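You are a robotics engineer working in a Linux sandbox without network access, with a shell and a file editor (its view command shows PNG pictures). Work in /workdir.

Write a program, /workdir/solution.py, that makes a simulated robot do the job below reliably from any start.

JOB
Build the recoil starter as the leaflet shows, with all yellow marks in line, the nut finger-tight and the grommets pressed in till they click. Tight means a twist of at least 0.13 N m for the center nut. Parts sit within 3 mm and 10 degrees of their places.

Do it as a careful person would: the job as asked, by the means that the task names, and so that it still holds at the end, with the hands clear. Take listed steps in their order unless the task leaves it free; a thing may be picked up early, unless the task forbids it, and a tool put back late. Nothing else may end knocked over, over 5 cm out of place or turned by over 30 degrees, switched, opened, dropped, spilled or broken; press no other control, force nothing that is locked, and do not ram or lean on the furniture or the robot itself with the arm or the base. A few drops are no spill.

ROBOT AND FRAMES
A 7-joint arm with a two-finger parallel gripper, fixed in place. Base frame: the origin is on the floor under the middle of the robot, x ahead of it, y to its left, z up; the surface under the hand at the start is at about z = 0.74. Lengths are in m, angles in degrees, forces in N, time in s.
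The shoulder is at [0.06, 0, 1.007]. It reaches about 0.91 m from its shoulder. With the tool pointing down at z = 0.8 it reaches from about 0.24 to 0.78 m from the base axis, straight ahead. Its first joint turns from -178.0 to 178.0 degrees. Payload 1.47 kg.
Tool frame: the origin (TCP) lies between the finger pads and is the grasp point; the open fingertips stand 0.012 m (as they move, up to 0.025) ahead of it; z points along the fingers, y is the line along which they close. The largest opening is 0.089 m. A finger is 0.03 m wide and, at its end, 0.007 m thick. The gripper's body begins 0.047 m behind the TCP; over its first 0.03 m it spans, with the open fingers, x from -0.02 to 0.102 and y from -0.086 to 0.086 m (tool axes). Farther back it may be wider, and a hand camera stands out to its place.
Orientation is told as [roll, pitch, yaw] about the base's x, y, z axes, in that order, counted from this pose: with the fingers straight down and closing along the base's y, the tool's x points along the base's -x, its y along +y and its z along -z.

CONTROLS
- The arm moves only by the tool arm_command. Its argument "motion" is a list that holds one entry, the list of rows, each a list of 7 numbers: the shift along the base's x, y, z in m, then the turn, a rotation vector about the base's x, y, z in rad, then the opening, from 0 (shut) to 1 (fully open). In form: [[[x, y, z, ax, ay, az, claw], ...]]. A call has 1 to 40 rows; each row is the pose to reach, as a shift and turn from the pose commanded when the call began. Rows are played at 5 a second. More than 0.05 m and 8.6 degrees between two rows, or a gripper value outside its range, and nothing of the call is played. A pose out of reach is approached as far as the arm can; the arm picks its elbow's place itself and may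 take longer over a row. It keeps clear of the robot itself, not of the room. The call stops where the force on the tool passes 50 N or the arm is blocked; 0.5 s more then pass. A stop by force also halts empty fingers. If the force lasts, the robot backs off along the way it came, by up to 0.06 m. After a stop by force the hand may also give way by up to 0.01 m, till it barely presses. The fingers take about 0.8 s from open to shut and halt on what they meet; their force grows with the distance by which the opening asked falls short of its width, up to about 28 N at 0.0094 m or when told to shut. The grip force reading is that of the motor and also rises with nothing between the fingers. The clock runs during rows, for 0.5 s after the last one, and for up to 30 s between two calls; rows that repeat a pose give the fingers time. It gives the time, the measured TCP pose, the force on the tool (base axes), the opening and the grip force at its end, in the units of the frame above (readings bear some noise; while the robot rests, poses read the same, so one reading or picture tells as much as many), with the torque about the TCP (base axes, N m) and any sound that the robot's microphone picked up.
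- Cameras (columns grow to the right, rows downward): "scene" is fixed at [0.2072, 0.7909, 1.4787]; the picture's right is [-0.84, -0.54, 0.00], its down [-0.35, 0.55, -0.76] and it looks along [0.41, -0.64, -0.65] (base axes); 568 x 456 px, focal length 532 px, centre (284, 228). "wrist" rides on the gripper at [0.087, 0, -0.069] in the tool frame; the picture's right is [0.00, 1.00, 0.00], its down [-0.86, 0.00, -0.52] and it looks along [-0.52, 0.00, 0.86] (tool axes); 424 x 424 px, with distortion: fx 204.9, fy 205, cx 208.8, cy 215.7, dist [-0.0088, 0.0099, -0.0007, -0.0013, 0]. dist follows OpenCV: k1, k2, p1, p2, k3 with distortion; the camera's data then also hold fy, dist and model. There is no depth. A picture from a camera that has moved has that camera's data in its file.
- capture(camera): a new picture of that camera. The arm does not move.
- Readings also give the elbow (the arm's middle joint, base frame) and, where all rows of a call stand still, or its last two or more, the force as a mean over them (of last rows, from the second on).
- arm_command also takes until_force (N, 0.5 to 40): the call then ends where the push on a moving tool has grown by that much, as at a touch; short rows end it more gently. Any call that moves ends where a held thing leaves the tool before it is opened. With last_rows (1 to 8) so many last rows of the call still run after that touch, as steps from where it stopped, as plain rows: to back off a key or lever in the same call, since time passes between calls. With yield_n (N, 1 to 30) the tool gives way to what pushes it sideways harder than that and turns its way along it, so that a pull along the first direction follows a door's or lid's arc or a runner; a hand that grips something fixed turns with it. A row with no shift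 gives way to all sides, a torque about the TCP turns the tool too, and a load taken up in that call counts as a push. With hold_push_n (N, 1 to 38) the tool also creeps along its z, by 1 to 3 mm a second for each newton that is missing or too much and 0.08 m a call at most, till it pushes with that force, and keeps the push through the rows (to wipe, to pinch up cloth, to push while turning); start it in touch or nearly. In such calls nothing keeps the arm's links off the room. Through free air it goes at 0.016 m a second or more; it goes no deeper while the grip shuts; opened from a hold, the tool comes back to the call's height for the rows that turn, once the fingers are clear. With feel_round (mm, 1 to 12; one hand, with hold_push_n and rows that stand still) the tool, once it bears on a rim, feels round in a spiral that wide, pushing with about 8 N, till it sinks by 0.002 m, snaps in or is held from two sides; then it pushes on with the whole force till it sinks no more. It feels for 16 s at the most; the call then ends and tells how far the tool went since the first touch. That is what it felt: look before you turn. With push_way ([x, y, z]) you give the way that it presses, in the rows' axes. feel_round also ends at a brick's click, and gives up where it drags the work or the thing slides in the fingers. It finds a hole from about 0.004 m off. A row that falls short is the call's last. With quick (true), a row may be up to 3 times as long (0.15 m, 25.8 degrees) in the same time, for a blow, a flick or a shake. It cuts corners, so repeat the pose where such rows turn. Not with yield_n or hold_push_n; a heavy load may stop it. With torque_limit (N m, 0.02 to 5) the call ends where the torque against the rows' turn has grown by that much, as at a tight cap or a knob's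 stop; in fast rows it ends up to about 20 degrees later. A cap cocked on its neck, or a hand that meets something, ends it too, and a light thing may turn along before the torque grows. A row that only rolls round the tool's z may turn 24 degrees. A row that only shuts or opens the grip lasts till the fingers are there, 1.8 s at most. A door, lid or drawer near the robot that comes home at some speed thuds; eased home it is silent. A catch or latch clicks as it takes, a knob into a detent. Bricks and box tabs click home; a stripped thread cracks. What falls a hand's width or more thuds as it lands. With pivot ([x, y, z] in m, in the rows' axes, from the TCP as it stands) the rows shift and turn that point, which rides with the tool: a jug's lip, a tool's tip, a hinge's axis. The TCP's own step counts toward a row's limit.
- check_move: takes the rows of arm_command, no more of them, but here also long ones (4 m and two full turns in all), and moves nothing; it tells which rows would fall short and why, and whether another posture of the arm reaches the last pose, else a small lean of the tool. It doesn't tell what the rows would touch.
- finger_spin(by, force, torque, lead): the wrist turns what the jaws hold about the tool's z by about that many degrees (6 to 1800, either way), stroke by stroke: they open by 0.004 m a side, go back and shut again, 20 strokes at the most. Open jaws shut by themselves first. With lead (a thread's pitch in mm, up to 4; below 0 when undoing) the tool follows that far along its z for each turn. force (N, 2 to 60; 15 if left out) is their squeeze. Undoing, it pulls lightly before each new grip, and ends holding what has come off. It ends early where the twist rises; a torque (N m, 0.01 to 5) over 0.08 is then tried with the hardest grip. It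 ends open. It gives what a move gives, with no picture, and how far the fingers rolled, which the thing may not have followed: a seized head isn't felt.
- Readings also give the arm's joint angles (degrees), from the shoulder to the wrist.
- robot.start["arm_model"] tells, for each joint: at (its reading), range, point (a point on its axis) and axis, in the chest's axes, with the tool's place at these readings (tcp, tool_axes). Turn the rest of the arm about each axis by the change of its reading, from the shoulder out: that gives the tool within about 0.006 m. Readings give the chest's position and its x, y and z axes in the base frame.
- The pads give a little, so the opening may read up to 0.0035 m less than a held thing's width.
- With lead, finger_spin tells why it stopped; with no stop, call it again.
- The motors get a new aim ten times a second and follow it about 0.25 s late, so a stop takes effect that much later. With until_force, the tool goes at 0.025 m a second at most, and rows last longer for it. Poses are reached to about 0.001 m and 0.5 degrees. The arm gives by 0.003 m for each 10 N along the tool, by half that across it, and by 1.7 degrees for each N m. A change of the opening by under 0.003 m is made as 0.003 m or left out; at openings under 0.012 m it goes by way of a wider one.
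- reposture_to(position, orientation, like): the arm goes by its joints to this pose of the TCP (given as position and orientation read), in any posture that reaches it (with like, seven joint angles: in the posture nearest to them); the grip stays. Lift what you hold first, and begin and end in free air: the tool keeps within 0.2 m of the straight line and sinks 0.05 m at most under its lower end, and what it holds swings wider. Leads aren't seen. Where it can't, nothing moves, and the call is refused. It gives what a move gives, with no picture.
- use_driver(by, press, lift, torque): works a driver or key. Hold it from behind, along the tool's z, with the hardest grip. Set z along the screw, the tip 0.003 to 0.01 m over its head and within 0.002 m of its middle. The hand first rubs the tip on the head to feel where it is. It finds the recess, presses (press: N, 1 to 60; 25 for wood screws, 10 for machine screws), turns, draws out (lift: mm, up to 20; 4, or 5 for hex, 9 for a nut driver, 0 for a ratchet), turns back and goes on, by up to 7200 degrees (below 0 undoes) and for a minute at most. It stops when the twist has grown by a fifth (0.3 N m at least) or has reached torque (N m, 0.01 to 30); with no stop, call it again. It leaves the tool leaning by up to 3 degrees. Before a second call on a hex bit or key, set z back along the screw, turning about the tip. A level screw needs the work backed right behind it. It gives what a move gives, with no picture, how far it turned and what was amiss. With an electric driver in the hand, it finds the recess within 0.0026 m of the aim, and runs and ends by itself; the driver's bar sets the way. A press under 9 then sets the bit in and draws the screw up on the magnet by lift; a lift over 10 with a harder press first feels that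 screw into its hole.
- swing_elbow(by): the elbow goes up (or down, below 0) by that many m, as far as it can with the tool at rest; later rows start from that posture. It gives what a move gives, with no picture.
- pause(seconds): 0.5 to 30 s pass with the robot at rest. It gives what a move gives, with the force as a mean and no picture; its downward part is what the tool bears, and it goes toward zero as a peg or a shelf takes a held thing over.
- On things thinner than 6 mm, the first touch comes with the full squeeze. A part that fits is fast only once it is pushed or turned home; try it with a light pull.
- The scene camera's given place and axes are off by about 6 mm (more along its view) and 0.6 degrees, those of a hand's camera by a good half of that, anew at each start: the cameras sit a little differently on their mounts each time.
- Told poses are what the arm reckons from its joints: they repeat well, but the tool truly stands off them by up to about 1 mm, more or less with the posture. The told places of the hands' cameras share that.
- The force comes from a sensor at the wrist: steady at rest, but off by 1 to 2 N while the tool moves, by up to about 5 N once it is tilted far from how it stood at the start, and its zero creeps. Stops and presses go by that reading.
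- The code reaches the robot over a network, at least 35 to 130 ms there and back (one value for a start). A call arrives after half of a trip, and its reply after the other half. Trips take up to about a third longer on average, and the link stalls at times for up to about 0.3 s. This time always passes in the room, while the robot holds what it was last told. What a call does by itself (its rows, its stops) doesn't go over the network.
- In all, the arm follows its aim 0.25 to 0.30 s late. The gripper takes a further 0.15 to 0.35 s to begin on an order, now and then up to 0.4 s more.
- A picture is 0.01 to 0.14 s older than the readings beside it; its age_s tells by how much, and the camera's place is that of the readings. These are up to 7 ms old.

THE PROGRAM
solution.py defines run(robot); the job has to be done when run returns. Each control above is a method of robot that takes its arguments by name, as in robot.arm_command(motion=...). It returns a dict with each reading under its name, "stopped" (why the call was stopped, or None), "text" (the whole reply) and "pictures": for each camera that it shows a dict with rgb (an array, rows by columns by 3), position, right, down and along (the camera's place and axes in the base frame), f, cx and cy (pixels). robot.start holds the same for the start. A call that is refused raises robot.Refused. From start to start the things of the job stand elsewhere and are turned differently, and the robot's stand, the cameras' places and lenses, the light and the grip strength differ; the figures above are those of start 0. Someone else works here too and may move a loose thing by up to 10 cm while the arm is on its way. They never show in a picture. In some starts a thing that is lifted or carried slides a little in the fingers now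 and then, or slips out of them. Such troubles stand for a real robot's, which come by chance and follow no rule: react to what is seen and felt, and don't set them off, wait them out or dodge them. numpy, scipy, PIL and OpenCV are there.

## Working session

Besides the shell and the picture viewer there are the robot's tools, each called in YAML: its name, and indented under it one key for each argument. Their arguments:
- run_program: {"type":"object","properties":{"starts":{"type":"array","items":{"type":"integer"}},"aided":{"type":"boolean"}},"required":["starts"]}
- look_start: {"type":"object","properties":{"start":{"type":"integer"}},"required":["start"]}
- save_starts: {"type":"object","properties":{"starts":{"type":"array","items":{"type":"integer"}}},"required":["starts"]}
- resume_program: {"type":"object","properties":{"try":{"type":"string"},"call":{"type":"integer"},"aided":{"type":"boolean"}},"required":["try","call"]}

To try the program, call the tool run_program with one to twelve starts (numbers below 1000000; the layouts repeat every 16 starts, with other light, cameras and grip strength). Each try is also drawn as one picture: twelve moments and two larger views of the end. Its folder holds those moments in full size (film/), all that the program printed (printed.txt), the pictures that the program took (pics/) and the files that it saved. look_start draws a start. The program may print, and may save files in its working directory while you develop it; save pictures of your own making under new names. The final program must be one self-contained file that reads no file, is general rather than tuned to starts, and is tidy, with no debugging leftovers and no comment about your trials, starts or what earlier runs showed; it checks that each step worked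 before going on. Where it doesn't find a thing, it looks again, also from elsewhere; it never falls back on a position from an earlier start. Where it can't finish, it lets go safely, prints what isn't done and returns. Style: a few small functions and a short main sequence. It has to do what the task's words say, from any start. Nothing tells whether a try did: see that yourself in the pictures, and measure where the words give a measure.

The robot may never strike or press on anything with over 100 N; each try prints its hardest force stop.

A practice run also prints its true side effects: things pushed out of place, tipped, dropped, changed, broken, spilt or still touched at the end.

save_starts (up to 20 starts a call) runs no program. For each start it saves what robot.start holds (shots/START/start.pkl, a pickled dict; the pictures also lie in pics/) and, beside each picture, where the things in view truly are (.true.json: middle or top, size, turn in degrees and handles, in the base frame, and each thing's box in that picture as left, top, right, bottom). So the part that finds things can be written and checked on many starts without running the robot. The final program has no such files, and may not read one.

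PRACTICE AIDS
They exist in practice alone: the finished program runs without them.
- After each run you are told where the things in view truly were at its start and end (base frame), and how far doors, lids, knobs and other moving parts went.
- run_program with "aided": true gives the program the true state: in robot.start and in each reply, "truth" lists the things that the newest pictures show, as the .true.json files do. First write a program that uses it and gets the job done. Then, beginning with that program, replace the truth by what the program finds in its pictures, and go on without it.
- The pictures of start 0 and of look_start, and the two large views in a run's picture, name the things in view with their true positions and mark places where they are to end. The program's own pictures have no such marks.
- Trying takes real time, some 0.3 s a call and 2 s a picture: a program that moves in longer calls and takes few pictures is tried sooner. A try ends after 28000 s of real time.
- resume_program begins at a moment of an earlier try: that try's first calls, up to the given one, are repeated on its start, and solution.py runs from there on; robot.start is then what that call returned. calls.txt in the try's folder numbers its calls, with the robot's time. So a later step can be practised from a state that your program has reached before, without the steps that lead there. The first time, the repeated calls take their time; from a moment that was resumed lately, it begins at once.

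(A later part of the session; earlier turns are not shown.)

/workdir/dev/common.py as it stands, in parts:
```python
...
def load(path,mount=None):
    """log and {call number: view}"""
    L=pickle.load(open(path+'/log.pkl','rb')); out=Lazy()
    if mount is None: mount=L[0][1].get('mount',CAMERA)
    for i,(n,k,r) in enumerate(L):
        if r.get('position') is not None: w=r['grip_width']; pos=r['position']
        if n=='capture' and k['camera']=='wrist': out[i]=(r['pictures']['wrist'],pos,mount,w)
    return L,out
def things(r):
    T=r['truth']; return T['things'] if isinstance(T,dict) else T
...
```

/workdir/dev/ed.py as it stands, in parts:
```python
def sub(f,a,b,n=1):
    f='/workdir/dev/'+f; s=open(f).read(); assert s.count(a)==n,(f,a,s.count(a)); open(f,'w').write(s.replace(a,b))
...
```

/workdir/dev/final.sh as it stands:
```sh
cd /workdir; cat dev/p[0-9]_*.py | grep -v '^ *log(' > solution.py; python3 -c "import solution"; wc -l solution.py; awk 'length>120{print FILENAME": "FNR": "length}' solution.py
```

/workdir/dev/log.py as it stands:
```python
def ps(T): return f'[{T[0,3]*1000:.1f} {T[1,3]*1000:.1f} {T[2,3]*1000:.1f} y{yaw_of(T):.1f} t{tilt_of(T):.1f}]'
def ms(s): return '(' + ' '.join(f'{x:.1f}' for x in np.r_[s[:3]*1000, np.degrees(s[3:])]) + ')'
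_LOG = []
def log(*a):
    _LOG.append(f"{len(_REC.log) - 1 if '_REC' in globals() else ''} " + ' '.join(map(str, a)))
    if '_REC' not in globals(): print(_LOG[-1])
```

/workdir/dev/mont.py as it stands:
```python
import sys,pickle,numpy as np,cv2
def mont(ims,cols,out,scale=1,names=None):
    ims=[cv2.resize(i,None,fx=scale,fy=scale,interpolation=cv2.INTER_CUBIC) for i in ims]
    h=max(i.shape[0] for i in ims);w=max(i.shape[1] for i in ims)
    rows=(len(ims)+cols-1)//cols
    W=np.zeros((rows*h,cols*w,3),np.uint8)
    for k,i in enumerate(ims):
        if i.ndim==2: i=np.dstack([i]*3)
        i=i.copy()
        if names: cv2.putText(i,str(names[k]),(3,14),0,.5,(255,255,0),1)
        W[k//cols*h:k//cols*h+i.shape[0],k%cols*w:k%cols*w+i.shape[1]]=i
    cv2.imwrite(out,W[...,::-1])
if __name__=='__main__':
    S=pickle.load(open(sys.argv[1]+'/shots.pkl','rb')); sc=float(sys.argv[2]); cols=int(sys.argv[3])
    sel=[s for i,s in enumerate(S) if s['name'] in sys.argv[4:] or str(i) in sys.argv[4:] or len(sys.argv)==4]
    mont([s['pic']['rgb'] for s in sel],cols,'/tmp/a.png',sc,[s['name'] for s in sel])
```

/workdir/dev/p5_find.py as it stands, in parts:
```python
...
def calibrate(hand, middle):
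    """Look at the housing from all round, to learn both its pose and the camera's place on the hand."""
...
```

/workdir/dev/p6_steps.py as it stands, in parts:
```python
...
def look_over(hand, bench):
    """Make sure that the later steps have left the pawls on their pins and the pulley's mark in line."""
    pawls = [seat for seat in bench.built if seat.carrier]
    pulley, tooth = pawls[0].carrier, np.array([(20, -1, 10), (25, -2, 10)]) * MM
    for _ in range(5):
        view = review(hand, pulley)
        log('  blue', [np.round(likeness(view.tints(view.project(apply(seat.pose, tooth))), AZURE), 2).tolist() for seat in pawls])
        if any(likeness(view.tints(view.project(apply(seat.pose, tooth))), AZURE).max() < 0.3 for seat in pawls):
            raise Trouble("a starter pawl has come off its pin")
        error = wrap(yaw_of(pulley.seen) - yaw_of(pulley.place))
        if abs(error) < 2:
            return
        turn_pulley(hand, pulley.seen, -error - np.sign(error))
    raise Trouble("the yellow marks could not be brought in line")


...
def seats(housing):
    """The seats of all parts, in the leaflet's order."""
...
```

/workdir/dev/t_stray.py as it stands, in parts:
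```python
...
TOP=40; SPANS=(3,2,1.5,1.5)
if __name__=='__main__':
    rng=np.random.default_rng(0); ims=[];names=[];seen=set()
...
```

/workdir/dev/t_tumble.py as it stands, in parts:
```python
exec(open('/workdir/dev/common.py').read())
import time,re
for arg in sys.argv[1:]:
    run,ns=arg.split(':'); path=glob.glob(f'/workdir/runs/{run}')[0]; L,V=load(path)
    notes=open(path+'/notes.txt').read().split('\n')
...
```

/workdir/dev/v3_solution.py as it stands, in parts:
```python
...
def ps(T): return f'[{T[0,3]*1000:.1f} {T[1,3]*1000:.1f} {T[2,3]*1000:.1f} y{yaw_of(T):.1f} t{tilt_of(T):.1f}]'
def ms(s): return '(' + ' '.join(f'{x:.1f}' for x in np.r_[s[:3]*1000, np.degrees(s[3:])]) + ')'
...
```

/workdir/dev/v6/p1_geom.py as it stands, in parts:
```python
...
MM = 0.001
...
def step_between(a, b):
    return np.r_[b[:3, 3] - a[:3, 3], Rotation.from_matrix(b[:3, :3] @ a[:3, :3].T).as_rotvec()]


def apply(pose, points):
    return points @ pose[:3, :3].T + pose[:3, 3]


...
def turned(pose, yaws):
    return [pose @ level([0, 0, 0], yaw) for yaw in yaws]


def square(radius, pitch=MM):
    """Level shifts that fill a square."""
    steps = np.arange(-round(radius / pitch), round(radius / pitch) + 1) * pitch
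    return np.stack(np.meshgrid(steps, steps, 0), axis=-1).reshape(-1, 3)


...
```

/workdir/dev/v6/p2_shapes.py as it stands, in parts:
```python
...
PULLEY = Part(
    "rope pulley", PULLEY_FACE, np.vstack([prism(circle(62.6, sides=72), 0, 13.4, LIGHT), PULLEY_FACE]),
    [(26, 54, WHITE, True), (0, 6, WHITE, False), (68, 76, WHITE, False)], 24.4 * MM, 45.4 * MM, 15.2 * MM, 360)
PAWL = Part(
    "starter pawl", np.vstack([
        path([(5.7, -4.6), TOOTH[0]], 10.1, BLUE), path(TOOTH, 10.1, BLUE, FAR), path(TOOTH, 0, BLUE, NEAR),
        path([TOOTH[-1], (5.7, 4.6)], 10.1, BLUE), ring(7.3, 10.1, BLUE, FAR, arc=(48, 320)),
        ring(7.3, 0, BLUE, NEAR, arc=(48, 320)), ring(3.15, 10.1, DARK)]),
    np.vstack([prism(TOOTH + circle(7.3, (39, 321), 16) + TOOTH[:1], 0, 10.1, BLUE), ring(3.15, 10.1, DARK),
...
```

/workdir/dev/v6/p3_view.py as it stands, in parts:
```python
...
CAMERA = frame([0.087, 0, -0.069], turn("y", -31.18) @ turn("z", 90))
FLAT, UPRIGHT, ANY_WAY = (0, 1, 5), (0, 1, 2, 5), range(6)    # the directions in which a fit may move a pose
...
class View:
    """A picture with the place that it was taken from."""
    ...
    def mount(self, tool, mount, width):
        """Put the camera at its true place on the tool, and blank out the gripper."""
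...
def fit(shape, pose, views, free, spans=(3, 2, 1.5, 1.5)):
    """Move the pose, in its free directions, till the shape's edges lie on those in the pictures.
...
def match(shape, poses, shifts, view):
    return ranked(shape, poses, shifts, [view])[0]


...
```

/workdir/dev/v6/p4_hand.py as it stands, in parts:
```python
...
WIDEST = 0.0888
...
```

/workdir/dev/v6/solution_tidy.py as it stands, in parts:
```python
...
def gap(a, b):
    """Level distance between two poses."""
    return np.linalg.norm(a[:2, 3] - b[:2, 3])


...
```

View /tmp/sp.png

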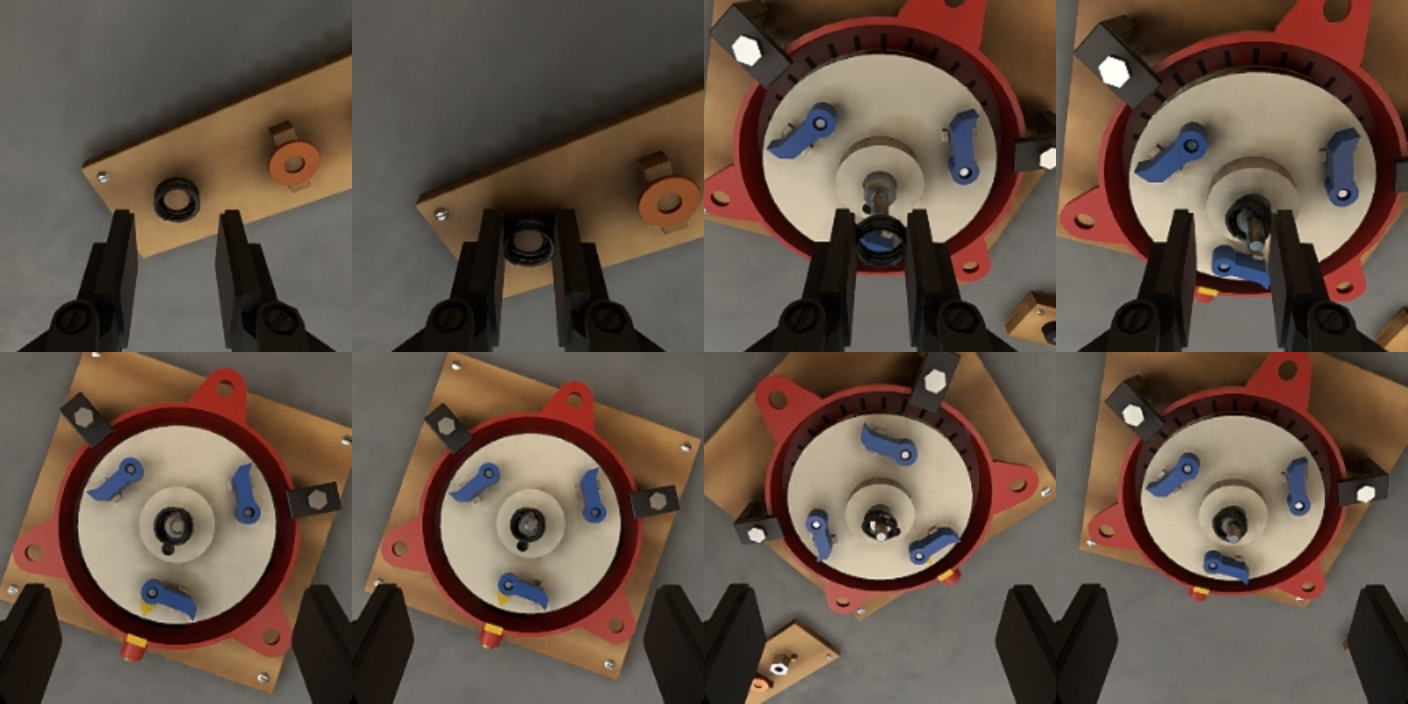

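```bash
cd /workdir; cat > dev/t_end.py <<'E'
exec(open('/workdir/dev/common.py').read())
import json,os
log=lambda *a:None
class Replay:
    def __init__(s,path): s.files=sorted(glob.glob(path+'/pics/*_wrist.png'))[1:]; s.mount=CAMERA; s.i=0
    def go(s,*a,**k): pass
    travel=go
    def view(s,f,w=WIDEST):
        j=json.load(open(f.replace('.png','.json'))); j['rgb']=cv2.imread(f)[...,::-1].copy(); v=View(j)
        return v.mount(v.camera@np.linalg.inv(CAMERA),s.mount,w)
    def look(s): s.i+=1; return s.view(s.files[s.i-1])
if __name__=='__main__':
  for path in sorted(sum((glob.glob('/workdir/runs/'+a) for a in sys.argv[1:]),[])):
    h=Replay(path); H=calibrate(h,np.array([.64,.2,.751])); S=seats(H); I=np.linalg.inv(H); v=h.view(h.files[-1])
    P=match(PULLEY.shape,turned(S[1].place,range(-6,7)),square(MM),v); P,sh=fit(PULLEY.shape,P,[v],FLAT)
    out=[]
    for s in S[2:5]:
        vis=PAWL.shape[np.linalg.norm(apply(I@s.place,PAWL.shape[:,0])[:,:2],axis=1)>.0475]
        q,a=fit(vis,match(vis,[P@np.linalg.inv(S[1].place)@s.place],square(MM,.5*MM),v),[v],FLAT)
        out.append(f'{1000*np.linalg.norm((apply(q,PAWL.middle)-apply(s.place,PAWL.middle))[:2]):.1f}({a:.1f})')
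    print(path[-12:],ps(H),'pulley',ms(step_between(S[1].place,P)[[0,1,2,5]]),round(sh,2),'pawl mm',*out,flush=True)
E
timeout 560 python3 dev/t_end.py '029_*' '028_start13*' '028_start14[0-6]'
```

```text
028_start136 [639.0 198.8 750.8 y179.9 t0.0] pulley (0.3 0.5 0.0 -0.7) 0.48 pawl mm 1.8(1.0) 0.5(1.0) 0.5(1.0)
028_start137 [640.4 200.0 752.3 y180.0 t0.0] pulley (0.1 0.2 0.0 -1.0) 0.5 pawl mm 1.6(1.0) 1.7(1.0) 1.1(1.0)
028_start138 [641.2 199.7 750.9 y179.9 t0.0] pulley (-0.2 -0.4 0.0 -0.9) 0.46 pawl mm 1.0(0.9) 1.1(0.9) 1.6(0.9)
028_start139 [641.0 200.3 751.0 y179.9 t0.0] pulley (0.6 0.5 0.0 0.1) 0.5 pawl mm 1.6(0.9) 1.0(1.0) 0.3(1.0)
028_start140 [639.4 199.1 750.8 y179.9 t0.0] pulley (0.7 0.6 0.0 -0.9) 0.46 pawl mm 2.2(0.9) 0.9(1.0) 1.7(0.8)
028_start141 [640.1 199.9 750.9 y-180.0 t0.0] pulley (0.6 -0.2 0.0 0.3) 0.48 pawl mm 1.8(1.0) 0.6(1.0) 0.6(1.0)
028_start142 [640.5 200.0 750.4 y180.0 t0.0] pulley (0.4 0.3 0.0 0.6) 0.5 pawl mm 1.4(1.0) 0.8(1.0) 0.2(1.0)
028_start143 [641.2 200.0 750.5 y179.9 t0.0] pulley (0.5 0.4 0.0 0.2) 0.46 pawl mm 1.5(1.0) 1.8(0.9) 0.2(1.0)
028_start144 [639.4 198.1 751.1 y179.9 t0.0] pulley (0.2 0.4 0.0 0.5) 0.53 pawl mm 0.8(1.0) 1.6(1.0) 0.5(1.0)
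028_start145 [641.2 198.5 750.1 y179.9 t0.0] pulley (1.0 0.3 0.0 -0.2) 0.5 pawl mm 2.2(0.9) 1.0(1.0) 0.6(1.0)
028_start146 [639.8 200.6 750.7 y179.9 t0.0] pulley (0.6 -0.4 0.0 -0.2) 0.44 pawl mm 1.8(0.9) 0.5(0.9) 1.3(1.0)
029_start148 [640.9 200.0 750.5 y179.9 t0.0] pulley (0.9 -0.5 0.0 -0.2) 0.44 pawl mm 1.7(1.0) 0.5(1.0) 2.0(1.0)
029_start149 [640.4 198.5 750.6 y179.7 t0.0] pulley (0.7 -0.5 0.0 -0.8) 0.48 pawl mm 1.7(0.9) 0.3(0.9) 1.9(0.8)
029_start150 [639.9 199.7 751.1 y179.9 t0.0] pulley (-0.0 -0.1 0.0 0.1) 0.47 pawl mm 1.1(0.9) 0.3(0.9) 0.9(1.0)
029_start151 [639.5 199.7 750.9 y179.9 t0.0] pulley (0.7 0.2 0.0 0.0) 0.49 pawl mm 1.7(0.9) 1.1(1.0) 1.3(1.0)
029_start152 [640.2 200.5 751.6 y180.0 t0.0] pulley (0.7 -0.1 0.0 -0.3) 0.47 pawl mm 1.6(0.9) 0.9(1.0) 0.7(1.0)
029_start153 [638.8 199.0 750.8 y-180.0 t0.0] pulley (0.1 0.2 0.0 0.3) 0.47 pawl mm 1.5(0.9) 0.9(1.0) 0.8(0.8)
029_start154 [641.3 199.8 751.0 y180.0 t0.0] pulley (0.1 0.5 0.0 -0.1) 0.48 pawl mm 1.1(0.9) 1.0(0.9) 0.4(1.0)
029_start160 [638.6 200.5 750.7 y180.0 t0.0] pulley (0.9 -0.6 0.0 1.4) 0.43 pawl mm 3.3(1.0) 1.4(1.0) 1.1(0.9)
029_start161 [640.1 197.5 750.0 y179.8 t0.0] pulley (0.8 -0.7 0.0 0.4) 0.46 pawl mm 2.1(1.0) 0.8(1.0) 1.5(1.0)
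029_start162 [639.3 199.3 751.3 y180.0 t0.0] pulley (0.1 0.2 0.0 1.0) 0.53 pawl mm 1.4(1.0) 1.6(1.0) 0.6(1.0)
029_start163 [638.9 199.1 750.7 y180.0 t0.0] pulley (-0.2 0.0 0.0 1.1) 0.48 pawl mm 0.9(1.0) 1.1(0.9) 1.4(1.0)
029_start176 [641.1 199.7 751.2 y-180.0 t0.0] pulley (0.4 0.4 0.0 -0.6) 0.56 pawl mm 1.5(1.0) 0.9(0.9) 0.7(1.0)
```

```bash
cd /workdir; cat > /tmp/t.py <<'E'
exec(open('/workdir/dev/common.py').read())
import re
for path in sorted(glob.glob('/workdir/runs/02[0-6]_*')+glob.glob('/workdir/runs/01[7-9]_*')):
    try: notes=open(path+'/notes.txt').read()
    except Exception: continue
    if '== pawl retainer' not in notes: continue
    seg=notes.split('== friction spring',1)[1].split('== pawl retainer')[0]
    lines=[l.split(None,1)[1][:48] for l in seg.split('\n') if re.search('check|  down|felt|!!',l)]
    L=pickle.load(open(path+'/log.pkl','rb')); T=[]
    if 'truth' in L[0][2]: T=[t['centre'] for n,k,r in L if n=='capture' and r.get('truth') for t in things(r) if t['name']=='friction spring'][-1:]
    print(path[-12:],lines[-3:],T)
E
timeout 500 python3 /tmp/t.py
```

```text
/017_start93 ['!! the arm hook [634.5 262.9 884.7 y14.6 t179.7]', 'down (0.3 0.0 1.1 0.0 -0.2 -0.0) 0.0205 [0.4, 0.', 'check (0.1 -0.1 -0.2 0.0 0.0 0.4) 0.53'] [[0.641, 0.2, 0.792]]
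/017_start94 ['down (0.4 0.1 3.0 0.1 0.1 0.0) 0.0217 [0.3, 0.1,', 'check (0.6 0.2 0.3 0.0 0.0 0.3) 0.81'] [[0.64, 0.199, 0.792]]
018_start101 ['down (0.4 0.5 0.9 0.2 0.0 0.0) 0.0205 [0.1, -0.2', 'check (0.4 0.5 0.6 0.0 0.0 0.2) 0.92'] [[0.641, 0.2, 0.792]]
019_start100 ['down (0.8 0.0 1.1 -0.1 -0.1 0.0) 0.0204 [-0.1, 0', 'check (0.3 -0.2 0.5 0.0 0.0 0.2) 0.9'] [[0.641, 0.199, 0.792]]
019_start102 ['down (0.3 -0.1 5.5 -0.0 -0.3 -0.1) 0.0205 [-0.3,', 'felt (1.4 -0.5 1.0 1.8 -0.2 -0.4) 0.0205 None No', 'check (0.2 -0.1 0.4 0.0 0.0 0.3) 0.77'] [[0.641, 0.2, 0.792]]
/019_start96 ['down (0.9 0.4 1.2 -0.1 0.2 0.0) 0.0221 [0.2, -0.', 'check (0.3 0.1 1.3 0.0 0.0 0.3) 0.62'] [[0.641, 0.2, 0.792]]
/019_start97 ['down (0.8 0.8 2.4 0.2 0.1 0.0) 0.0216 [-0.6, -0.', 'check (-0.2 0.5 0.9 0.0 0.0 0.3) 0.71'] [[0.64, 0.2, 0.792]]
/019_start98 ['down (0.1 -0.1 2.1 0.0 0.0 0.0) 0.0208 [-0.1, -0', 'check (0.4 0.3 0.3 0.0 0.0 0.3) 0.72'] [[0.641, 0.2, 0.792]]
/019_start99 ['down (0.3 -0.1 1.3 0.0 0.1 -0.0) 0.0204 [-0.7, 0', 'check (0.1 -0.4 0.7 0.0 0.0 0.2) 0.87'] [[0.64, 0.2, 0.792]]
020_start103 ['down (1.1 -0.4 2.6 0.0 0.2 -0.1) 0.0205 [0.4, -0', 'check (1.1 -0.4 0.6 0.0 0.0 0.2) 0.92'] []
020_start104 ['felt (0.8 -0.7 4.9 0.7 -0.9 0.5) 0.0204 None  it', 'felt (1.1 0.7 3.0 0.6 -1.3 -0.6) 0.0204 None Non', 'check (-0.6 0.2 -0.0 0.0 0.0 0.2) 0.9'] []
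020_start105 ['down (0.5 0.1 3.1 0.2 0.1 0.0) 0.0215 [-0.6, 0.1', 'check (0.2 0.1 0.7 0.0 0.0 0.3) 0.88'] []
020_start106 ['down (-0.1 0.4 4.0 -0.2 -0.1 0.1) 0.0217 [0.6, 0', 'felt (2.2 1.0 2.2 0.1 -0.5 0.6) 0.0203 None None', 'check (0.1 -0.2 0.8 0.0 0.0 0.3) 0.81'] []
020_start107 ['down (0.5 0.4 0.7 -0.1 -0.0 -0.0) 0.0204 [-0.5, ', 'check (0.7 0.5 0.6 0.0 0.0 0.1) 0.92'] []
020_start108 ['down (0.3 0.0 0.6 0.2 0.0 0.1) 0.0204 [-0.1, -0.', 'check (0.5 0.3 0.2 0.0 0.0 0.3) 0.72'] []
020_start109 ['down (0.2 -0.2 0.9 0.0 -0.1 -0.0) 0.0208 [0.1, -', 'check (-0.0 -0.3 0.9 0.0 0.0 0.2) 0.88'] []
020_start110 ['down (0.7 0.1 0.7 0.1 -0.0 0.0) 0.0209 [0.1, 0.6', 'check (0.5 -0.2 0.1 0.0 0.0 0.2) 0.8'] []
021_start111 ['!! lost [640.4 200.1 852.2 y19.7 t179.1] 0.0099 ', '!! the arm hook [640.5 200.1 882.3 y19.7 t179.1]'] [[0.64, 0.199, 0.792]]
021_start112 ['!! the arm hook [635.9 263.9 884.8 y12.3 t179.1]', 'down (0.2 -0.1 1.7 -0.1 -0.1 -0.1) 0.0216 [0.4, ', 'check (-0.4 -0.3 0.9 0.0 0.0 0.3) 0.57'] [[0.64, 0.2, 0.792]]
/021_start97 ['!! the arm stopped in row 34: the held thing lef', 'down (0.8 -0.3 1.3 -0.0 -0.1 -0.1) 0.022 [-0.5, ', 'check (0.3 -0.4 0.6 0.0 0.0 0.3) 0.74'] [[0.641, 0.199, 0.792]]
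/021_start98 ['!! the arm hook [612.0 372.8 884.9 y74.5 t179.0]', 'down (0.2 0.8 1.0 -0.1 -0.0 0.1) 0.0221 [-0.1, 0', 'check (-0.1 0.7 0.1 0.0 0.0 0.4) 0.76'] [[0.64, 0.201, 0.792]]
022_start113 ['down (0.4 -0.4 1.4 -0.1 0.0 0.0) 0.0204 [0.1, 0.', 'check (-1.0 -0.8 0.3 0.0 0.0 0.3) 0.64'] []
022_start114 ['down (0.7 0.2 2.1 0.1 -0.2 -0.0) 0.0215 [-0.4, 0', 'check (0.2 0.2 0.7 0.0 0.0 0.3) 0.91'] []
022_start115 ['down (0.6 0.5 1.0 0.2 0.1 -0.0) 0.0219 [-0.2, -0', 'check (0.5 0.1 0.2 0.0 0.0 0.3) 0.91'] []
022_start116 ['down (0.2 0.5 1.2 0.1 -0.1 0.0) 0.0221 [-0.4, 0.', 'check (-0.2 -0.2 0.1 0.0 0.0 0.3) 0.78'] []
022_start117 ['down (0.6 0.0 0.7 -0.1 0.0 0.1) 0.0209 [-0.1, -0', 'check (0.5 0.1 1.2 0.0 0.0 0.2) 0.85'] []
022_start118 ['down (0.3 -0.0 1.3 0.1 -0.1 -0.0) 0.0211 [0.2, -', 'check (-0.0 -0.3 0.4 0.0 0.0 0.3) 0.87'] []
022_start119 ['down (0.4 -0.1 1.1 -0.0 0.3 -0.0) 0.0207 [0.1, -', 'check (-0.1 -0.2 0.8 0.0 0.0 0.2) 0.88'] []
022_start120 ['down (-0.0 -0.2 2.4 0.2 0.0 -0.0) 0.0204 [-0.4, ', 'check (-0.5 -0.3 0.3 0.0 0.0 0.3) 0.6'] []
023_start116 ['down (0.3 0.0 0.6 -0.0 -0.3 -0.0) 0.0204 [-0.5, ', 'check (-0.1 -0.2 -0.4 0.0 0.0 0.3) 0.75'] []
023_start121 ['down (0.4 0.4 1.0 -0.1 -0.3 -0.0) 0.0205 [0.3, 0', 'check (0.1 0.1 0.7 0.0 0.0 0.3) 0.87'] []
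023_start122 ['down (-0.0 0.2 3.2 0.1 -0.1 -0.0) 0.0205 [-0.5, ', 'check (-0.6 -0.1 -0.1 0.0 0.0 0.2) 0.93'] []
023_start123 ['down (0.6 0.5 0.4 -0.2 -0.0 -0.0) 0.0221 [0.1, 0', 'check (0.7 0.4 0.2 0.0 0.0 0.3) 0.9'] []
023_start124 ['down (0.6 0.1 1.1 0.0 0.0 0.0) 0.0208 [-0.5, -0.', 'check (-0.0 -0.1 -0.1 0.0 0.0 0.3) 0.65'] []
023_start125 ['down (0.4 -0.2 1.1 0.1 -0.1 0.0) 0.0221 [-1.0, -', 'check (0.4 -0.4 0.2 0.0 0.0 0.2) 0.92'] []
023_start126 ['down (-0.5 0.1 1.5 -0.1 0.1 -0.0) 0.0216 [0.3, -', 'check (-1.2 -0.2 -0.5 0.0 0.0 0.3) 0.72'] []
023_start127 ['down (0.7 -0.5 0.6 0.2 0.1 0.0) 0.022 [-0.9, -0.', 'check (0.7 -0.4 0.7 0.0 0.0 0.1) 0.9'] []
024_start129 ['down (0.7 -0.3 4.1 0.0 -0.2 -0.0) 0.0216 [0.0, -', 'felt (-1.7 -1.1 3.1 1.1 -1.6 -1.0) 0.0204 None  ', 'check (-0.5 -0.8 0.3 0.0 0.0 0.1) 0.78'] [[0.64, 0.199, 0.792]]
024_start131 ['down (0.5 -0.4 10.5 0.0 0.0 0.0) 0.0208 [0.4, -0', 'felt (-2.0 -0.9 1.1 -0.1 0.1 -0.0) 0.0204 None  ', 'check (-0.7 -0.8 0.0 0.0 0.0 0.3) 0.69'] [[0.64, 0.199, 0.792]]
024_start132 ['down (0.2 0.4 2.3 -0.1 0.1 0.0) 0.0208 [0.0, -0.', 'check (0.6 0.3 0.1 0.0 0.0 0.3) 0.9'] [[0.64, 0.199, 0.792]]
024_start133 ['down (0.3 0.2 0.4 -0.0 -0.0 0.1) 0.0205 [0.1, 1.', 'check (0.2 0.1 0.0 0.0 0.0 0.3) 0.74'] [[0.641, 0.2, 0.792]]
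024_start134 ['down (0.3 0.5 1.1 -0.2 -0.1 0.1) 0.0216 [0.3, -0', 'check (0.4 0.5 0.4 0.0 0.0 0.3) 0.64'] [[0.641, 0.2, 0.792]]
026_start128 ['down (0.5 0.3 0.6 -0.1 0.2 -0.0) 0.022 [0.0, 1.0', 'check (0.4 0.5 0.5 0.0 0.0 0.2) 0.81'] [[0.64, 0.2, 0.792]]
026_start130 ['down (-0.2 -0.3 1.1 0.0 0.3 -0.0) 0.0209 [-1.1, ', 'check (-0.6 -0.3 0.9 0.0 0.0 0.2) 0.72'] [[0.64, 0.199, 0.792]]
026_start135 ['down (0.4 0.3 1.5 -0.2 -0.2 0.0) 0.0208 [0.0, 0.', 'check (-0.3 0.0 0.5 0.0 0.0 0.3) 0.78'] [[0.64, 0.2, 0.792]]
```

```bash
cd /workdir; cat > /tmp/e6.py <<'E'
import sys; sys.path.insert(0,'/workdir/dev')
from ed import *
sub('p6_steps.py',"        if abs(error) < 2:\n","        if abs(error) < 0.8 or all(gap(seat.pose, seat.place) < 1.5 * MM for seat in pawls):\n")
E
python3 /tmp/e6.py; sh dev/final.sh; cp dev/p*.py dev/v6/; cp solution.py dev/v6/solution_tidy.py; sed -n '/^def look_over/,/^# ---/p' solution.py
```

```text
1324 solution.py
def look_over(hand, bench):
    """Make sure that the later steps have left the pawls on their pins and the pulley's mark in line."""
    pawls = [seat for seat in bench.built if seat.carrier]
    pulley, tooth = pawls[0].carrier, np.array([(20, -1, 10), (25, -2, 10)]) * MM
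    for _ in range(5):
        view = review(hand, pulley)
        if any(likeness(view.tints(view.project(apply(seat.pose, tooth))), AZURE).max() < 0.3 for seat in pawls):
            raise Trouble("a starter pawl has come off its pin")
        error = wrap(yaw_of(pulley.seen) - yaw_of(pulley.place))
        if abs(error) < 0.8 or all(gap(seat.pose, seat.place) < 1.5 * MM for seat in pawls):
            return
        turn_pulley(hand, pulley.seen, -error - np.sign(error))
    raise Trouble("the yellow marks could not be brought in line")


# ---------------------------------------------------------------- the job
```

run_program:
  starts: [160,171,172,173,174,175,177,178,179,180,181,192]

```text
start 160: the program ran to its end; ended at 761 s after 373 calls; force stops 0; side effects: none; picture: runs/030_start160/film.png
truly, at the start (base frame, m): spring cassette middle [0.74, 0.005, 0.75], turned -104.0 degrees; rope pulley middle [0.721, 0.455, 0.752], turned -55.0 degrees; starter pawl middle [0.539, 0.072, 0.745], turned -95.0 degrees; starter pawl middle [0.609, 0.044, 0.745], turned -89.0 degrees; starter pawl middle [0.648, -0.002, 0.745], turned -78.0 degrees; friction spring middle [0.557, 0.5, 0.752], turned -97.0 degrees; pawl retainer middle [0.826, -0.108, 0.745], turned -121.0 degrees; copper washer middle [0.555, 0.445, 0.757], turned -90.0 degrees; center nut middle [0.555, 0.39, 0.754], turned -90.0 degrees; mounting grommet middle [0.535, 0.005, 0.755], turned -90.0 degrees; mounting grommet middle [0.535, -0.045, 0.755], turned -90.0 degrees; mounting grommet middle [0.535, -0.095, 0.755], turned -90.0 degrees
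truly, at the end (base frame, m): rope pulley middle [0.641, 0.2, 0.775], turned -90.0 degrees; starter pawl middle [0.653, 0.243, 0.782], turned 60.0 degrees; starter pawl middle [0.673, 0.168, 0.782], turned -59.0 degrees; starter pawl middle [0.597, 0.188, 0.782], turned 179.0 degrees; pawl retainer middle [0.641, 0.2, 0.795], turned -91.0 degrees; copper washer middle [0.64, 0.2, 0.801], turned -77.0 degrees; center nut middle [0.64, 0.2, 0.808], turned -88.0 degrees; mounting grommet middle [0.594, 0.279, 0.777], turned -76.0 degrees; mounting grommet middle [0.594, 0.12, 0.777], turned -68.0 degrees; mounting grommet middle [0.732, 0.2, 0.777], turned -60.0 degrees; leaflet middle [0.947, 0.232, 0.873], turned -89.0 degrees
The recoil starter is built.

start 171: the program ran to its end; ended at 835 s after 405 calls; force stops 2, the hardest at 71 N; side effects: none; picture: runs/030_start171/film.png
truly, at the start (base frame, m): spring cassette middle [0.714, 0.032, 0.75], turned -89.0 degrees; rope pulley middle [0.679, 0.415, 0.752], turned -97.0 degrees; starter pawl middle [0.59, 0.05, 0.745], turned -107.0 degrees; starter pawl middle [0.618, -0.021, 0.745], turned -70.0 degrees; starter pawl middle [0.603, -0.098, 0.745], turned -63.0 degrees; friction spring middle [0.555, 0.5, 0.752], turned -90.0 degrees; pawl retainer middle [0.718, -0.075, 0.745], turned -74.0 degrees; copper washer middle [0.555, 0.445, 0.757], turned -90.0 degrees; center nut middle [0.555, 0.39, 0.754], turned -90.0 degrees; mounting grommet middle [0.535, 0.005, 0.755], turned -90.0 degrees; mounting grommet middle [0.535, -0.045, 0.755], turned -90.0 degrees; mounting grommet middle [0.535, -0.095, 0.755], turned -90.0 degrees
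truly, at the end (base frame, m): rope pulley middle [0.641, 0.2, 0.775], turned -89.0 degrees; starter pawl middle [0.653, 0.244, 0.782], turned 62.0 degrees; starter pawl middle [0.598, 0.189, 0.782], turned -179.0 degrees; starter pawl middle [0.672, 0.168, 0.782], turned -58.0 degrees; pawl retainer middle [0.641, 0.2, 0.795], turned -31.0 degrees; copper washer middle [0.64, 0.2, 0.801], turned -65.0 degrees; center nut middle [0.64, 0.2, 0.808], turned -86.0 degrees; mounting grommet middle [0.594, 0.28, 0.777], turned -75.0 degrees; mounting grommet middle [0.594, 0.12, 0.777], turned -69.0 degrees; mounting grommet middle [0.732, 0.2, 0.777], turned -59.0 degrees; leaflet middle [0.917, 0.107, 0.873], turned -82.0 degrees
copper washer: the arm stopped in row 3: the force on the tool passed its limit at 55 N (the readings are from after the stop); the commanded pose is now the measured one
The recoil starter is built.

start 172: the program ran to its end; ended at 888 s after 427 calls; force stops 0; side effects: none; picture: runs/030_start172/film.png
truly, at the start (base frame, m): spring cassette middle [0.738, -0.004, 0.75], turned -107.0 degrees; rope pulley middle [0.768, 0.408, 0.752], turned -78.0 degrees; starter pawl middle [0.658, 0.024, 0.745], turned -111.0 degrees; starter pawl middle [0.643, -0.03, 0.745], turned -94.0 degrees; starter pawl middle [0.647, -0.141, 0.745], turned -75.0 degrees; friction spring middle [0.555, 0.5, 0.752], turned -90.0 degrees; pawl retainer middle [0.734, -0.13, 0.745], turned -101.0 degrees; copper washer middle [0.555, 0.445, 0.757], turned -90.0 degrees; center nut middle [0.556, 0.406, 0.754], turned -86.0 degrees; mounting grommet middle [0.535, 0.005, 0.755], turned -90.0 degrees; mounting grommet middle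 [0.535, -0.045, 0.755], turned -90.0 degrees; mounting grommet middle [0.535, -0.095, 0.755], turned -90.0 degrees
truly, at the end (base frame, m): rope pulley middle [0.64, 0.2, 0.775], turned -89.0 degrees; starter pawl middle [0.672, 0.168, 0.782], turned -59.0 degrees; starter pawl middle [0.597, 0.188, 0.782], turned -178.0 degrees; starter pawl middle [0.652, 0.243, 0.782], turned 60.0 degrees; pawl retainer middle [0.641, 0.2, 0.795], turned -82.0 degrees; copper washer middle [0.64, 0.2, 0.801], turned -75.0 degrees; center nut middle [0.64, 0.2, 0.808], turned 152.0 degrees; mounting grommet middle [0.732, 0.2, 0.777], turned -85.0 degrees; mounting grommet middle [0.594, 0.12, 0.777], turned -67.0 degrees; mounting grommet middle [0.594, 0.279, 0.777], turned -50.0 degrees; leaflet middle [0.938, 0.082, 0.873], turned -79.0 degrees
center nut: the arm stopped in row 12: the held thing left the tool; the commanded pose is now the measured one
The recoil starter is built.

start 173: the program ran to its end; ended at 741 s after 362 calls; force stops 0; side effects: none; picture: runs/030_start173/film.png
truly, at the start (base frame, m): spring cassette middle [0.717, 0.013, 0.75], turned -57.0 degrees; rope pulley middle [0.703, 0.439, 0.752], turned -73.0 degrees; starter pawl middle [0.594, 0.061, 0.745], turned -89.0 degrees; starter pawl middle [0.631, -0.029, 0.745], turned -117.0 degrees; starter pawl middle [0.595, -0.143, 0.745], turned -74.0 degrees; friction spring middle [0.555, 0.5, 0.752], turned -90.0 degrees; pawl retainer middle [0.725, -0.099, 0.745], turned -78.0 degrees; copper washer middle [0.559, 0.443, 0.757], turned -94.0 degrees; center nut middle [0.555, 0.39, 0.754], turned -90.0 degrees; mounting grommet middle [0.535, 0.005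, 0.755], turned -90.0 degrees; mounting grommet middle [0.535, -0.045, 0.755], turned -90.0 degrees; mounting grommet middle [0.535, -0.095, 0.755], turned -90.0 degrees
truly, at the end (base frame, m): rope pulley middle [0.641, 0.2, 0.775], turned -90.0 degrees; starter pawl middle [0.672, 0.169, 0.782], turned -57.0 degrees; starter pawl middle [0.598, 0.189, 0.782], turned -178.0 degrees; starter pawl middle [0.653, 0.243, 0.782], turned 61.0 degrees; pawl retainer middle [0.641, 0.2, 0.795], turned -40.0 degrees; copper washer middle [0.641, 0.2, 0.801], turned -46.0 degrees; center nut middle [0.64, 0.2, 0.808], turned -88.0 degrees; mounting grommet middle [0.594, 0.12, 0.777], turned -70.0 degrees; mounting grommet middle [0.732, 0.2, 0.777], turned -67.0 degrees; mounting grommet middle [0.594, 0.279, 0.777], turned -50.0 degrees; leaflet middle [0.909, 0.101, 0.873], turned -88.0 degrees
The recoil starter is built.

start 174: the program ran to its end; ended at 720 s after 357 calls; force stops 0; side effects: none; picture: runs/030_start174/film.png
truly, at the start (base frame, m): spring cassette middle [0.721, 0.027, 0.75], turned -82.0 degrees; rope pulley middle [0.706, 0.409, 0.752], turned -64.0 degrees; starter pawl middle [0.611, -0.008, 0.745], turned -70.0 degrees; starter pawl middle [0.563, 0.064, 0.745], turned -105.0 degrees; starter pawl middle [0.595, -0.115, 0.745], turned -108.0 degrees; friction spring middle [0.555, 0.5, 0.752], turned -90.0 degrees; pawl retainer middle [0.727, -0.091, 0.745], turned -127.0 degrees; copper washer middle [0.553, 0.447, 0.757], turned -97.0 degrees; center nut middle [0.555, 0.39, 0.754], turned -90.0 degrees; mounting grommet middle [0.535, 0.005, 0.755], turned -90.0 degrees; mounting grommet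 middle [0.535, -0.045, 0.755], turned -90.0 degrees; mounting grommet middle [0.535, -0.095, 0.755], turned -90.0 degrees
truly, at the end (base frame, m): rope pulley middle [0.64, 0.201, 0.775], turned -90.0 degrees; starter pawl middle [0.597, 0.189, 0.782], turned -179.0 degrees; starter pawl middle [0.652, 0.244, 0.782], turned 61.0 degrees; starter pawl middle [0.672, 0.169, 0.782], turned -60.0 degrees; pawl retainer middle [0.641, 0.2, 0.795], turned -28.0 degrees; copper washer middle [0.64, 0.2, 0.801], turned -71.0 degrees; center nut middle [0.64, 0.2, 0.808], turned -83.0 degrees; mounting grommet middle [0.732, 0.2, 0.777], turned -86.0 degrees; mounting grommet middle [0.594, 0.12, 0.777], turned -69.0 degrees; mounting grommet middle [0.594, 0.28, 0.777], turned -50.0 degrees; leaflet middle [0.952, 0.275, 0.873], turned -83.0 degrees
The recoil starter is built.

start 175: the program ran to its end; ended at 940 s after 447 calls; force stops 0; side effects: none; picture: runs/030_start175/film.png
truly, at the start (base frame, m): spring cassette middle [0.712, 0.003, 0.75], turned -79.0 degrees; rope pulley middle [0.698, 0.415, 0.752], turned -112.0 degrees; starter pawl middle [0.524, 0.068, 0.745], turned -96.0 degrees; starter pawl middle [0.639, 0.031, 0.745], turned -110.0 degrees; starter pawl middle [0.655, -0.055, 0.745], turned -85.0 degrees; friction spring middle [0.555, 0.5, 0.752], turned -90.0 degrees; pawl retainer middle [0.717, -0.14, 0.745], turned -87.0 degrees; copper washer middle [0.558, 0.458, 0.753], turned -94.0 degrees; center nut middle [0.555, 0.39, 0.754], turned -90.0 degrees; mounting grommet middle [0.535, 0.005, 0.755], turned -90.0 degrees; mounting grommet middle [0.535, -0.045, 0.755], turned -90.0 degrees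; mounting grommet middle [0.535, -0.095, 0.755], turned -90.0 degrees
truly, at the end (base frame, m): rope pulley middle [0.641, 0.199, 0.775], turned -90.0 degrees; starter pawl middle [0.653, 0.243, 0.782], turned 61.0 degrees; starter pawl middle [0.673, 0.167, 0.782], turned -60.0 degrees; starter pawl middle [0.597, 0.188, 0.782], turned -179.0 degrees; pawl retainer middle [0.641, 0.2, 0.795], turned -52.0 degrees; copper washer middle [0.641, 0.2, 0.801], turned -137.0 degrees; center nut middle [0.64, 0.2, 0.808], turned -86.0 degrees; mounting grommet middle [0.732, 0.2, 0.777], turned -86.0 degrees; mounting grommet middle [0.594, 0.12, 0.777], turned -70.0 degrees; mounting grommet middle [0.594, 0.279, 0.777], turned -50.0 degrees; leaflet middle [0.934, 0.197, 0.873], turned -86.0 degrees
friction spring: the friction spring can't be gripped as it lies
copper washer: the arm stopped in row 13: the held thing left the tool; the commanded pose is now the measured one
The recoil starter is built.

start 177: the program ran to its end; ended at 780 s after 363 calls; force stops 0; side effects: none; picture: runs/030_start177/film.png
truly, at the start (base frame, m): spring cassette middle [0.712, 0.004, 0.75], turned -106.0 degrees; rope pulley middle [0.673, 0.443, 0.752], turned -87.0 degrees; starter pawl middle [0.616, 0.02, 0.745], turned -78.0 degrees; starter pawl middle [0.619, -0.045, 0.745], turned -111.0 degrees; starter pawl middle [0.629, -0.113, 0.745], turned -77.0 degrees; friction spring middle [0.555, 0.5, 0.752], turned -90.0 degrees; pawl retainer middle [0.765, -0.128, 0.745], turned -86.0 degrees; copper washer middle [0.555, 0.445, 0.757], turned -90.0 degrees; center nut middle [0.555, 0.39, 0.754], turned -85.0 degrees; mounting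 grommet middle [0.535, 0.005, 0.755], turned -90.0 degrees; mounting grommet middle [0.535, -0.045, 0.755], turned -90.0 degrees; mounting grommet middle [0.535, -0.095, 0.755], turned -90.0 degrees
truly, at the end (base frame, m): rope pulley middle [0.641, 0.2, 0.775], turned -89.0 degrees; starter pawl middle [0.652, 0.243, 0.782], turned 61.0 degrees; starter pawl middle [0.597, 0.188, 0.782], turned 180.0 degrees; starter pawl middle [0.673, 0.168, 0.782], turned -60.0 degrees; pawl retainer middle [0.641, 0.2, 0.795], turned -55.0 degrees; copper washer middle [0.64, 0.2, 0.801], turned -64.0 degrees; center nut middle [0.64, 0.2, 0.808], turned 156.0 degrees; mounting grommet middle [0.594, 0.279, 0.777], turned -70.0 degrees; mounting grommet middle [0.594, 0.12, 0.777], turned -69.0 degrees; mounting grommet middle [0.732, 0.2, 0.777], turned -60.0 degrees; leaflet middle [0.966, 0.182, 0.873], turned -84.0 degrees
The recoil starter is built.

start 178: the program ran to its end; ended at 860 s after 396 calls; force stops 0; side effects: none; picture: runs/030_start178/film.png
truly, at the start (base frame, m): spring cassette middle [0.718, 0.029, 0.75], turned -86.0 degrees; rope pulley middle [0.678, 0.448, 0.752], turned -89.0 degrees; starter pawl middle [0.609, -0.01, 0.745], turned -81.0 degrees; starter pawl middle [0.611, -0.055, 0.745], turned -105.0 degrees; starter pawl middle [0.615, -0.147, 0.745], turned -112.0 degrees; friction spring middle [0.555, 0.5, 0.752], turned -90.0 degrees; pawl retainer middle [0.725, -0.103, 0.745], turned -100.0 degrees; copper washer middle [0.555, 0.445, 0.757], turned -90.0 degrees; center nut middle [0.555, 0.39, 0.754], turned -90.0 degrees; mounting grommet middle [0.535, 0.005, 0.755], turned -90.0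 degrees; mounting grommet middle [0.535, -0.045, 0.755], turned -90.0 degrees; mounting grommet middle [0.535, -0.095, 0.755], turned -90.0 degrees
truly, at the end (base frame, m): rope pulley middle [0.641, 0.2, 0.775], turned -89.0 degrees; starter pawl middle [0.672, 0.169, 0.782], turned -57.0 degrees; starter pawl middle [0.598, 0.189, 0.782], turned -179.0 degrees; starter pawl middle [0.652, 0.244, 0.782], turned 63.0 degrees; pawl retainer middle [0.641, 0.2, 0.795], turned -33.0 degrees; copper washer middle [0.64, 0.2, 0.801], turned -61.0 degrees; center nut middle [0.64, 0.2, 0.808], turned 151.0 degrees; mounting grommet middle [0.594, 0.12, 0.777], turned -91.0 degrees; mounting grommet middle [0.732, 0.2, 0.777], turned -69.0 degrees; mounting grommet middle [0.594, 0.28, 0.777], turned -49.0 degrees; leaflet middle [0.947, 0.082, 0.873], turned -102.0 degrees
spring cassette: the spring cassette is not where it was seen
The recoil starter is built.

start 179: the program ran to its end; ended at 1267 s after 579 calls; force stops 0; side effects: none; picture: runs/030_start179/film.png
truly, at the start (base frame, m): spring cassette middle [0.74, -0.005, 0.75], turned -96.0 degrees; rope pulley middle [0.707, 0.442, 0.752], turned -85.0 degrees; starter pawl middle [0.65, 0.05, 0.745], turned -74.0 degrees; starter pawl middle [0.621, -0.019, 0.745], turned -98.0 degrees; starter pawl middle [0.618, -0.123, 0.745], turned -107.0 degrees; friction spring middle [0.555, 0.5, 0.752], turned -90.0 degrees; pawl retainer middle [0.773, -0.101, 0.745], turned -84.0 degrees; copper washer middle [0.555, 0.445, 0.757], turned -90.0 degrees; center nut middle [0.558, 0.402, 0.754], turned -85.0 degrees; mounting grommet middle [0.535, 0.005, 0.755], turned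 -90.0 degrees; mounting grommet middle [0.535, -0.045, 0.755], turned -90.0 degrees; mounting grommet middle [0.535, -0.095, 0.755], turned -90.0 degrees
truly, at the end (base frame, m): rope pulley middle [0.641, 0.2, 0.775], turned -90.0 degrees; starter pawl middle [0.653, 0.243, 0.782], turned 61.0 degrees; starter pawl middle [0.598, 0.188, 0.782], turned -178.0 degrees; starter pawl middle [0.672, 0.167, 0.782], turned -59.0 degrees; pawl retainer middle [0.641, 0.2, 0.795], turned -29.0 degrees; copper washer middle [0.64, 0.199, 0.801], turned -62.0 degrees; center nut middle [0.64, 0.2, 0.808], turned 153.0 degrees; mounting grommet middle [0.594, 0.279, 0.777], turned -75.0 degrees; mounting grommet middle [0.732, 0.2, 0.777], turned -68.0 degrees; mounting grommet middle [0.594, 0.12, 0.777], turned -65.0 degrees; leaflet middle [0.933, 0.212, 0.873], turned -97.0 degrees
friction spring: the arm stopped in row 7: the held thing left the tool; the commanded pose is now the measured one
friction spring: something is in the way of the fingers at the friction spring
friction spring: the arm fell short of its goal
friction spring: something is in the way of the fingers at the friction spring
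friction spring: the arm stopped in row 11: the held thing left the tool; the commanded pose is now the measured one
pawl retainer: the arm stopped in row 5: the held thing left the tool; the commanded pose is now the measured one
pawl retainer: the arm stopped in row 6: the held thing left the tool; the commanded pose is now the measured one
The recoil starter is built.

start 180: the program ran to its end; ended at 811 s after 395 calls; force stops 0; side effects: none; picture: runs/030_start180/film.png
truly, at the start (base frame, m): spring cassette middle [0.744, 0.033, 0.75], turned -90.0 degrees; rope pulley middle [0.687, 0.413, 0.752], turned -95.0 degrees; starter pawl middle [0.659, 0.06, 0.745], turned -111.0 degrees; starter pawl middle [0.664, -0.03, 0.745], turned -108.0 degrees; starter pawl middle [0.617, -0.088, 0.745], turned -98.0 degrees; friction spring middle [0.555, 0.5, 0.752], turned -90.0 degrees; pawl retainer middle [0.743, -0.125, 0.745], turned -90.0 degrees; copper washer middle [0.555, 0.445, 0.757], turned -90.0 degrees; center nut middle [0.56, 0.404, 0.754], turned -91.0 degrees; mounting grommet middle [0.535, 0.005, 0.755], turned -90.0 degrees; mounting grommet middle [0.535, -0.045, 0.755], turned -90.0 degrees; mounting grommet middle [0.535, -0.095, 0.755], turned -90.0 degrees
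truly, at the end (base frame, m): rope pulley middle [0.64, 0.2, 0.775], turned -90.0 degrees; starter pawl middle [0.653, 0.244, 0.782], turned 60.0 degrees; starter pawl middle [0.672, 0.168, 0.782], turned -60.0 degrees; starter pawl middle [0.597, 0.188, 0.782], turned -180.0 degrees; pawl retainer middle [0.641, 0.199, 0.795], turned 29.0 degrees; copper washer middle [0.64, 0.199, 0.801], turned -47.0 degrees; center nut middle [0.64, 0.2, 0.808], turned 153.0 degrees; mounting grommet middle [0.732, 0.2, 0.777], turned -86.0 degrees; mounting grommet middle [0.594, 0.12, 0.777], turned -68.0 degrees; mounting grommet middle [0.594, 0.279, 0.777], turned -50.0 degrees; leaflet middle [0.932, 0.171, 0.873], turned -99.0 degrees
center nut: the arm stopped in row 9: the held thing left the tool; the commanded pose is now the measured one
The recoil starter is built.

start 181: the program ran to its end; ended at 742 s after 358 calls; force stops 0; side effects: none; picture: runs/030_start181/film.png
truly, at the start (base frame, m): spring cassette middle [0.748, 0.043, 0.75], turned -61.0 degrees; rope pulley middle [0.687, 0.446, 0.752], turned -82.0 degrees; starter pawl middle [0.639, 0.021, 0.745], turned -67.0 degrees; starter pawl middle [0.655, -0.047, 0.745], turned -103.0 degrees; starter pawl middle [0.68, -0.135, 0.745], turned -65.0 degrees; friction spring middle [0.555, 0.5, 0.752], turned -90.0 degrees; pawl retainer middle [0.77, -0.132, 0.745], turned -93.0 degrees; copper washer middle [0.555, 0.445, 0.757], turned -90.0 degrees; center nut middle [0.555, 0.39, 0.754], turned -90.0 degrees; mounting grommet middle [0.535, 0.005, 0.755], turned -90.0 degrees; mounting grommet middle [0.535, -0.045, 0.755], turned -90.0 degrees; mounting grommet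 middle [0.535, -0.095, 0.755], turned -90.0 degrees
truly, at the end (base frame, m): rope pulley middle [0.64, 0.2, 0.775], turned -90.0 degrees; starter pawl middle [0.652, 0.244, 0.782], turned 61.0 degrees; starter pawl middle [0.597, 0.189, 0.782], turned -179.0 degrees; starter pawl middle [0.672, 0.168, 0.782], turned -59.0 degrees; pawl retainer middle [0.641, 0.199, 0.795], turned -35.0 degrees; copper washer middle [0.64, 0.2, 0.801], turned -49.0 degrees; center nut middle [0.64, 0.2, 0.808], turned -86.0 degrees; mounting grommet middle [0.732, 0.2, 0.777], turned -86.0 degrees; mounting grommet middle [0.594, 0.12, 0.777], turned -68.0 degrees; mounting grommet middle [0.594, 0.279, 0.777], turned -49.0 degrees; leaflet middle [0.936, 0.212, 0.873], turned -84.0 degrees
The recoil starter is built.

start 192: the program ran to its end; ended at 749 s after 360 calls; force stops 0; side effects: none; picture: runs/030_start192/film.png
truly, at the start (base frame, m): spring cassette middle [0.74, 0.005, 0.75], turned -104.0 degrees; rope pulley middle [0.721, 0.455, 0.752], turned -55.0 degrees; starter pawl middle [0.539, 0.072, 0.745], turned -95.0 degrees; starter pawl middle [0.609, 0.044, 0.745], turned -89.0 degrees; starter pawl middle [0.648, -0.002, 0.745], turned -78.0 degrees; friction spring middle [0.557, 0.5, 0.752], turned -97.0 degrees; pawl retainer middle [0.826, -0.108, 0.745], turned -121.0 degrees; copper washer middle [0.555, 0.445, 0.757], turned -90.0 degrees; center nut middle [0.555, 0.39, 0.754], turned -90.0 degrees; mounting grommet middle [0.535, 0.005, 0.755], turned -90.0 degrees; mounting grommet middle [0.535, -0.045, 0.755], turned -90.0 degrees; mounting grommet middle [0.535, -0.095, 0.755], turned -90.0 degrees
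truly, at the end (base frame, m): rope pulley middle [0.64, 0.2, 0.775], turned -89.0 degrees; starter pawl middle [0.652, 0.244, 0.782], turned 60.0 degrees; starter pawl middle [0.672, 0.168, 0.782], turned -58.0 degrees; starter pawl middle [0.597, 0.189, 0.782], turned -179.0 degrees; pawl retainer middle [0.64, 0.2, 0.795], turned -88.0 degrees; copper washer middle [0.64, 0.2, 0.801], turned -65.0 degrees; center nut middle [0.64, 0.2, 0.808], turned -86.0 degrees; mounting grommet middle [0.594, 0.279, 0.777], turned -75.0 degrees; mounting grommet middle [0.594, 0.12, 0.777], turned -68.0 degrees; mounting grommet middle [0.732, 0.2, 0.777], turned -65.0 degrees; leaflet middle [0.947, 0.232, 0.873], turned -89.0 degrees
The recoil starter is built.
```

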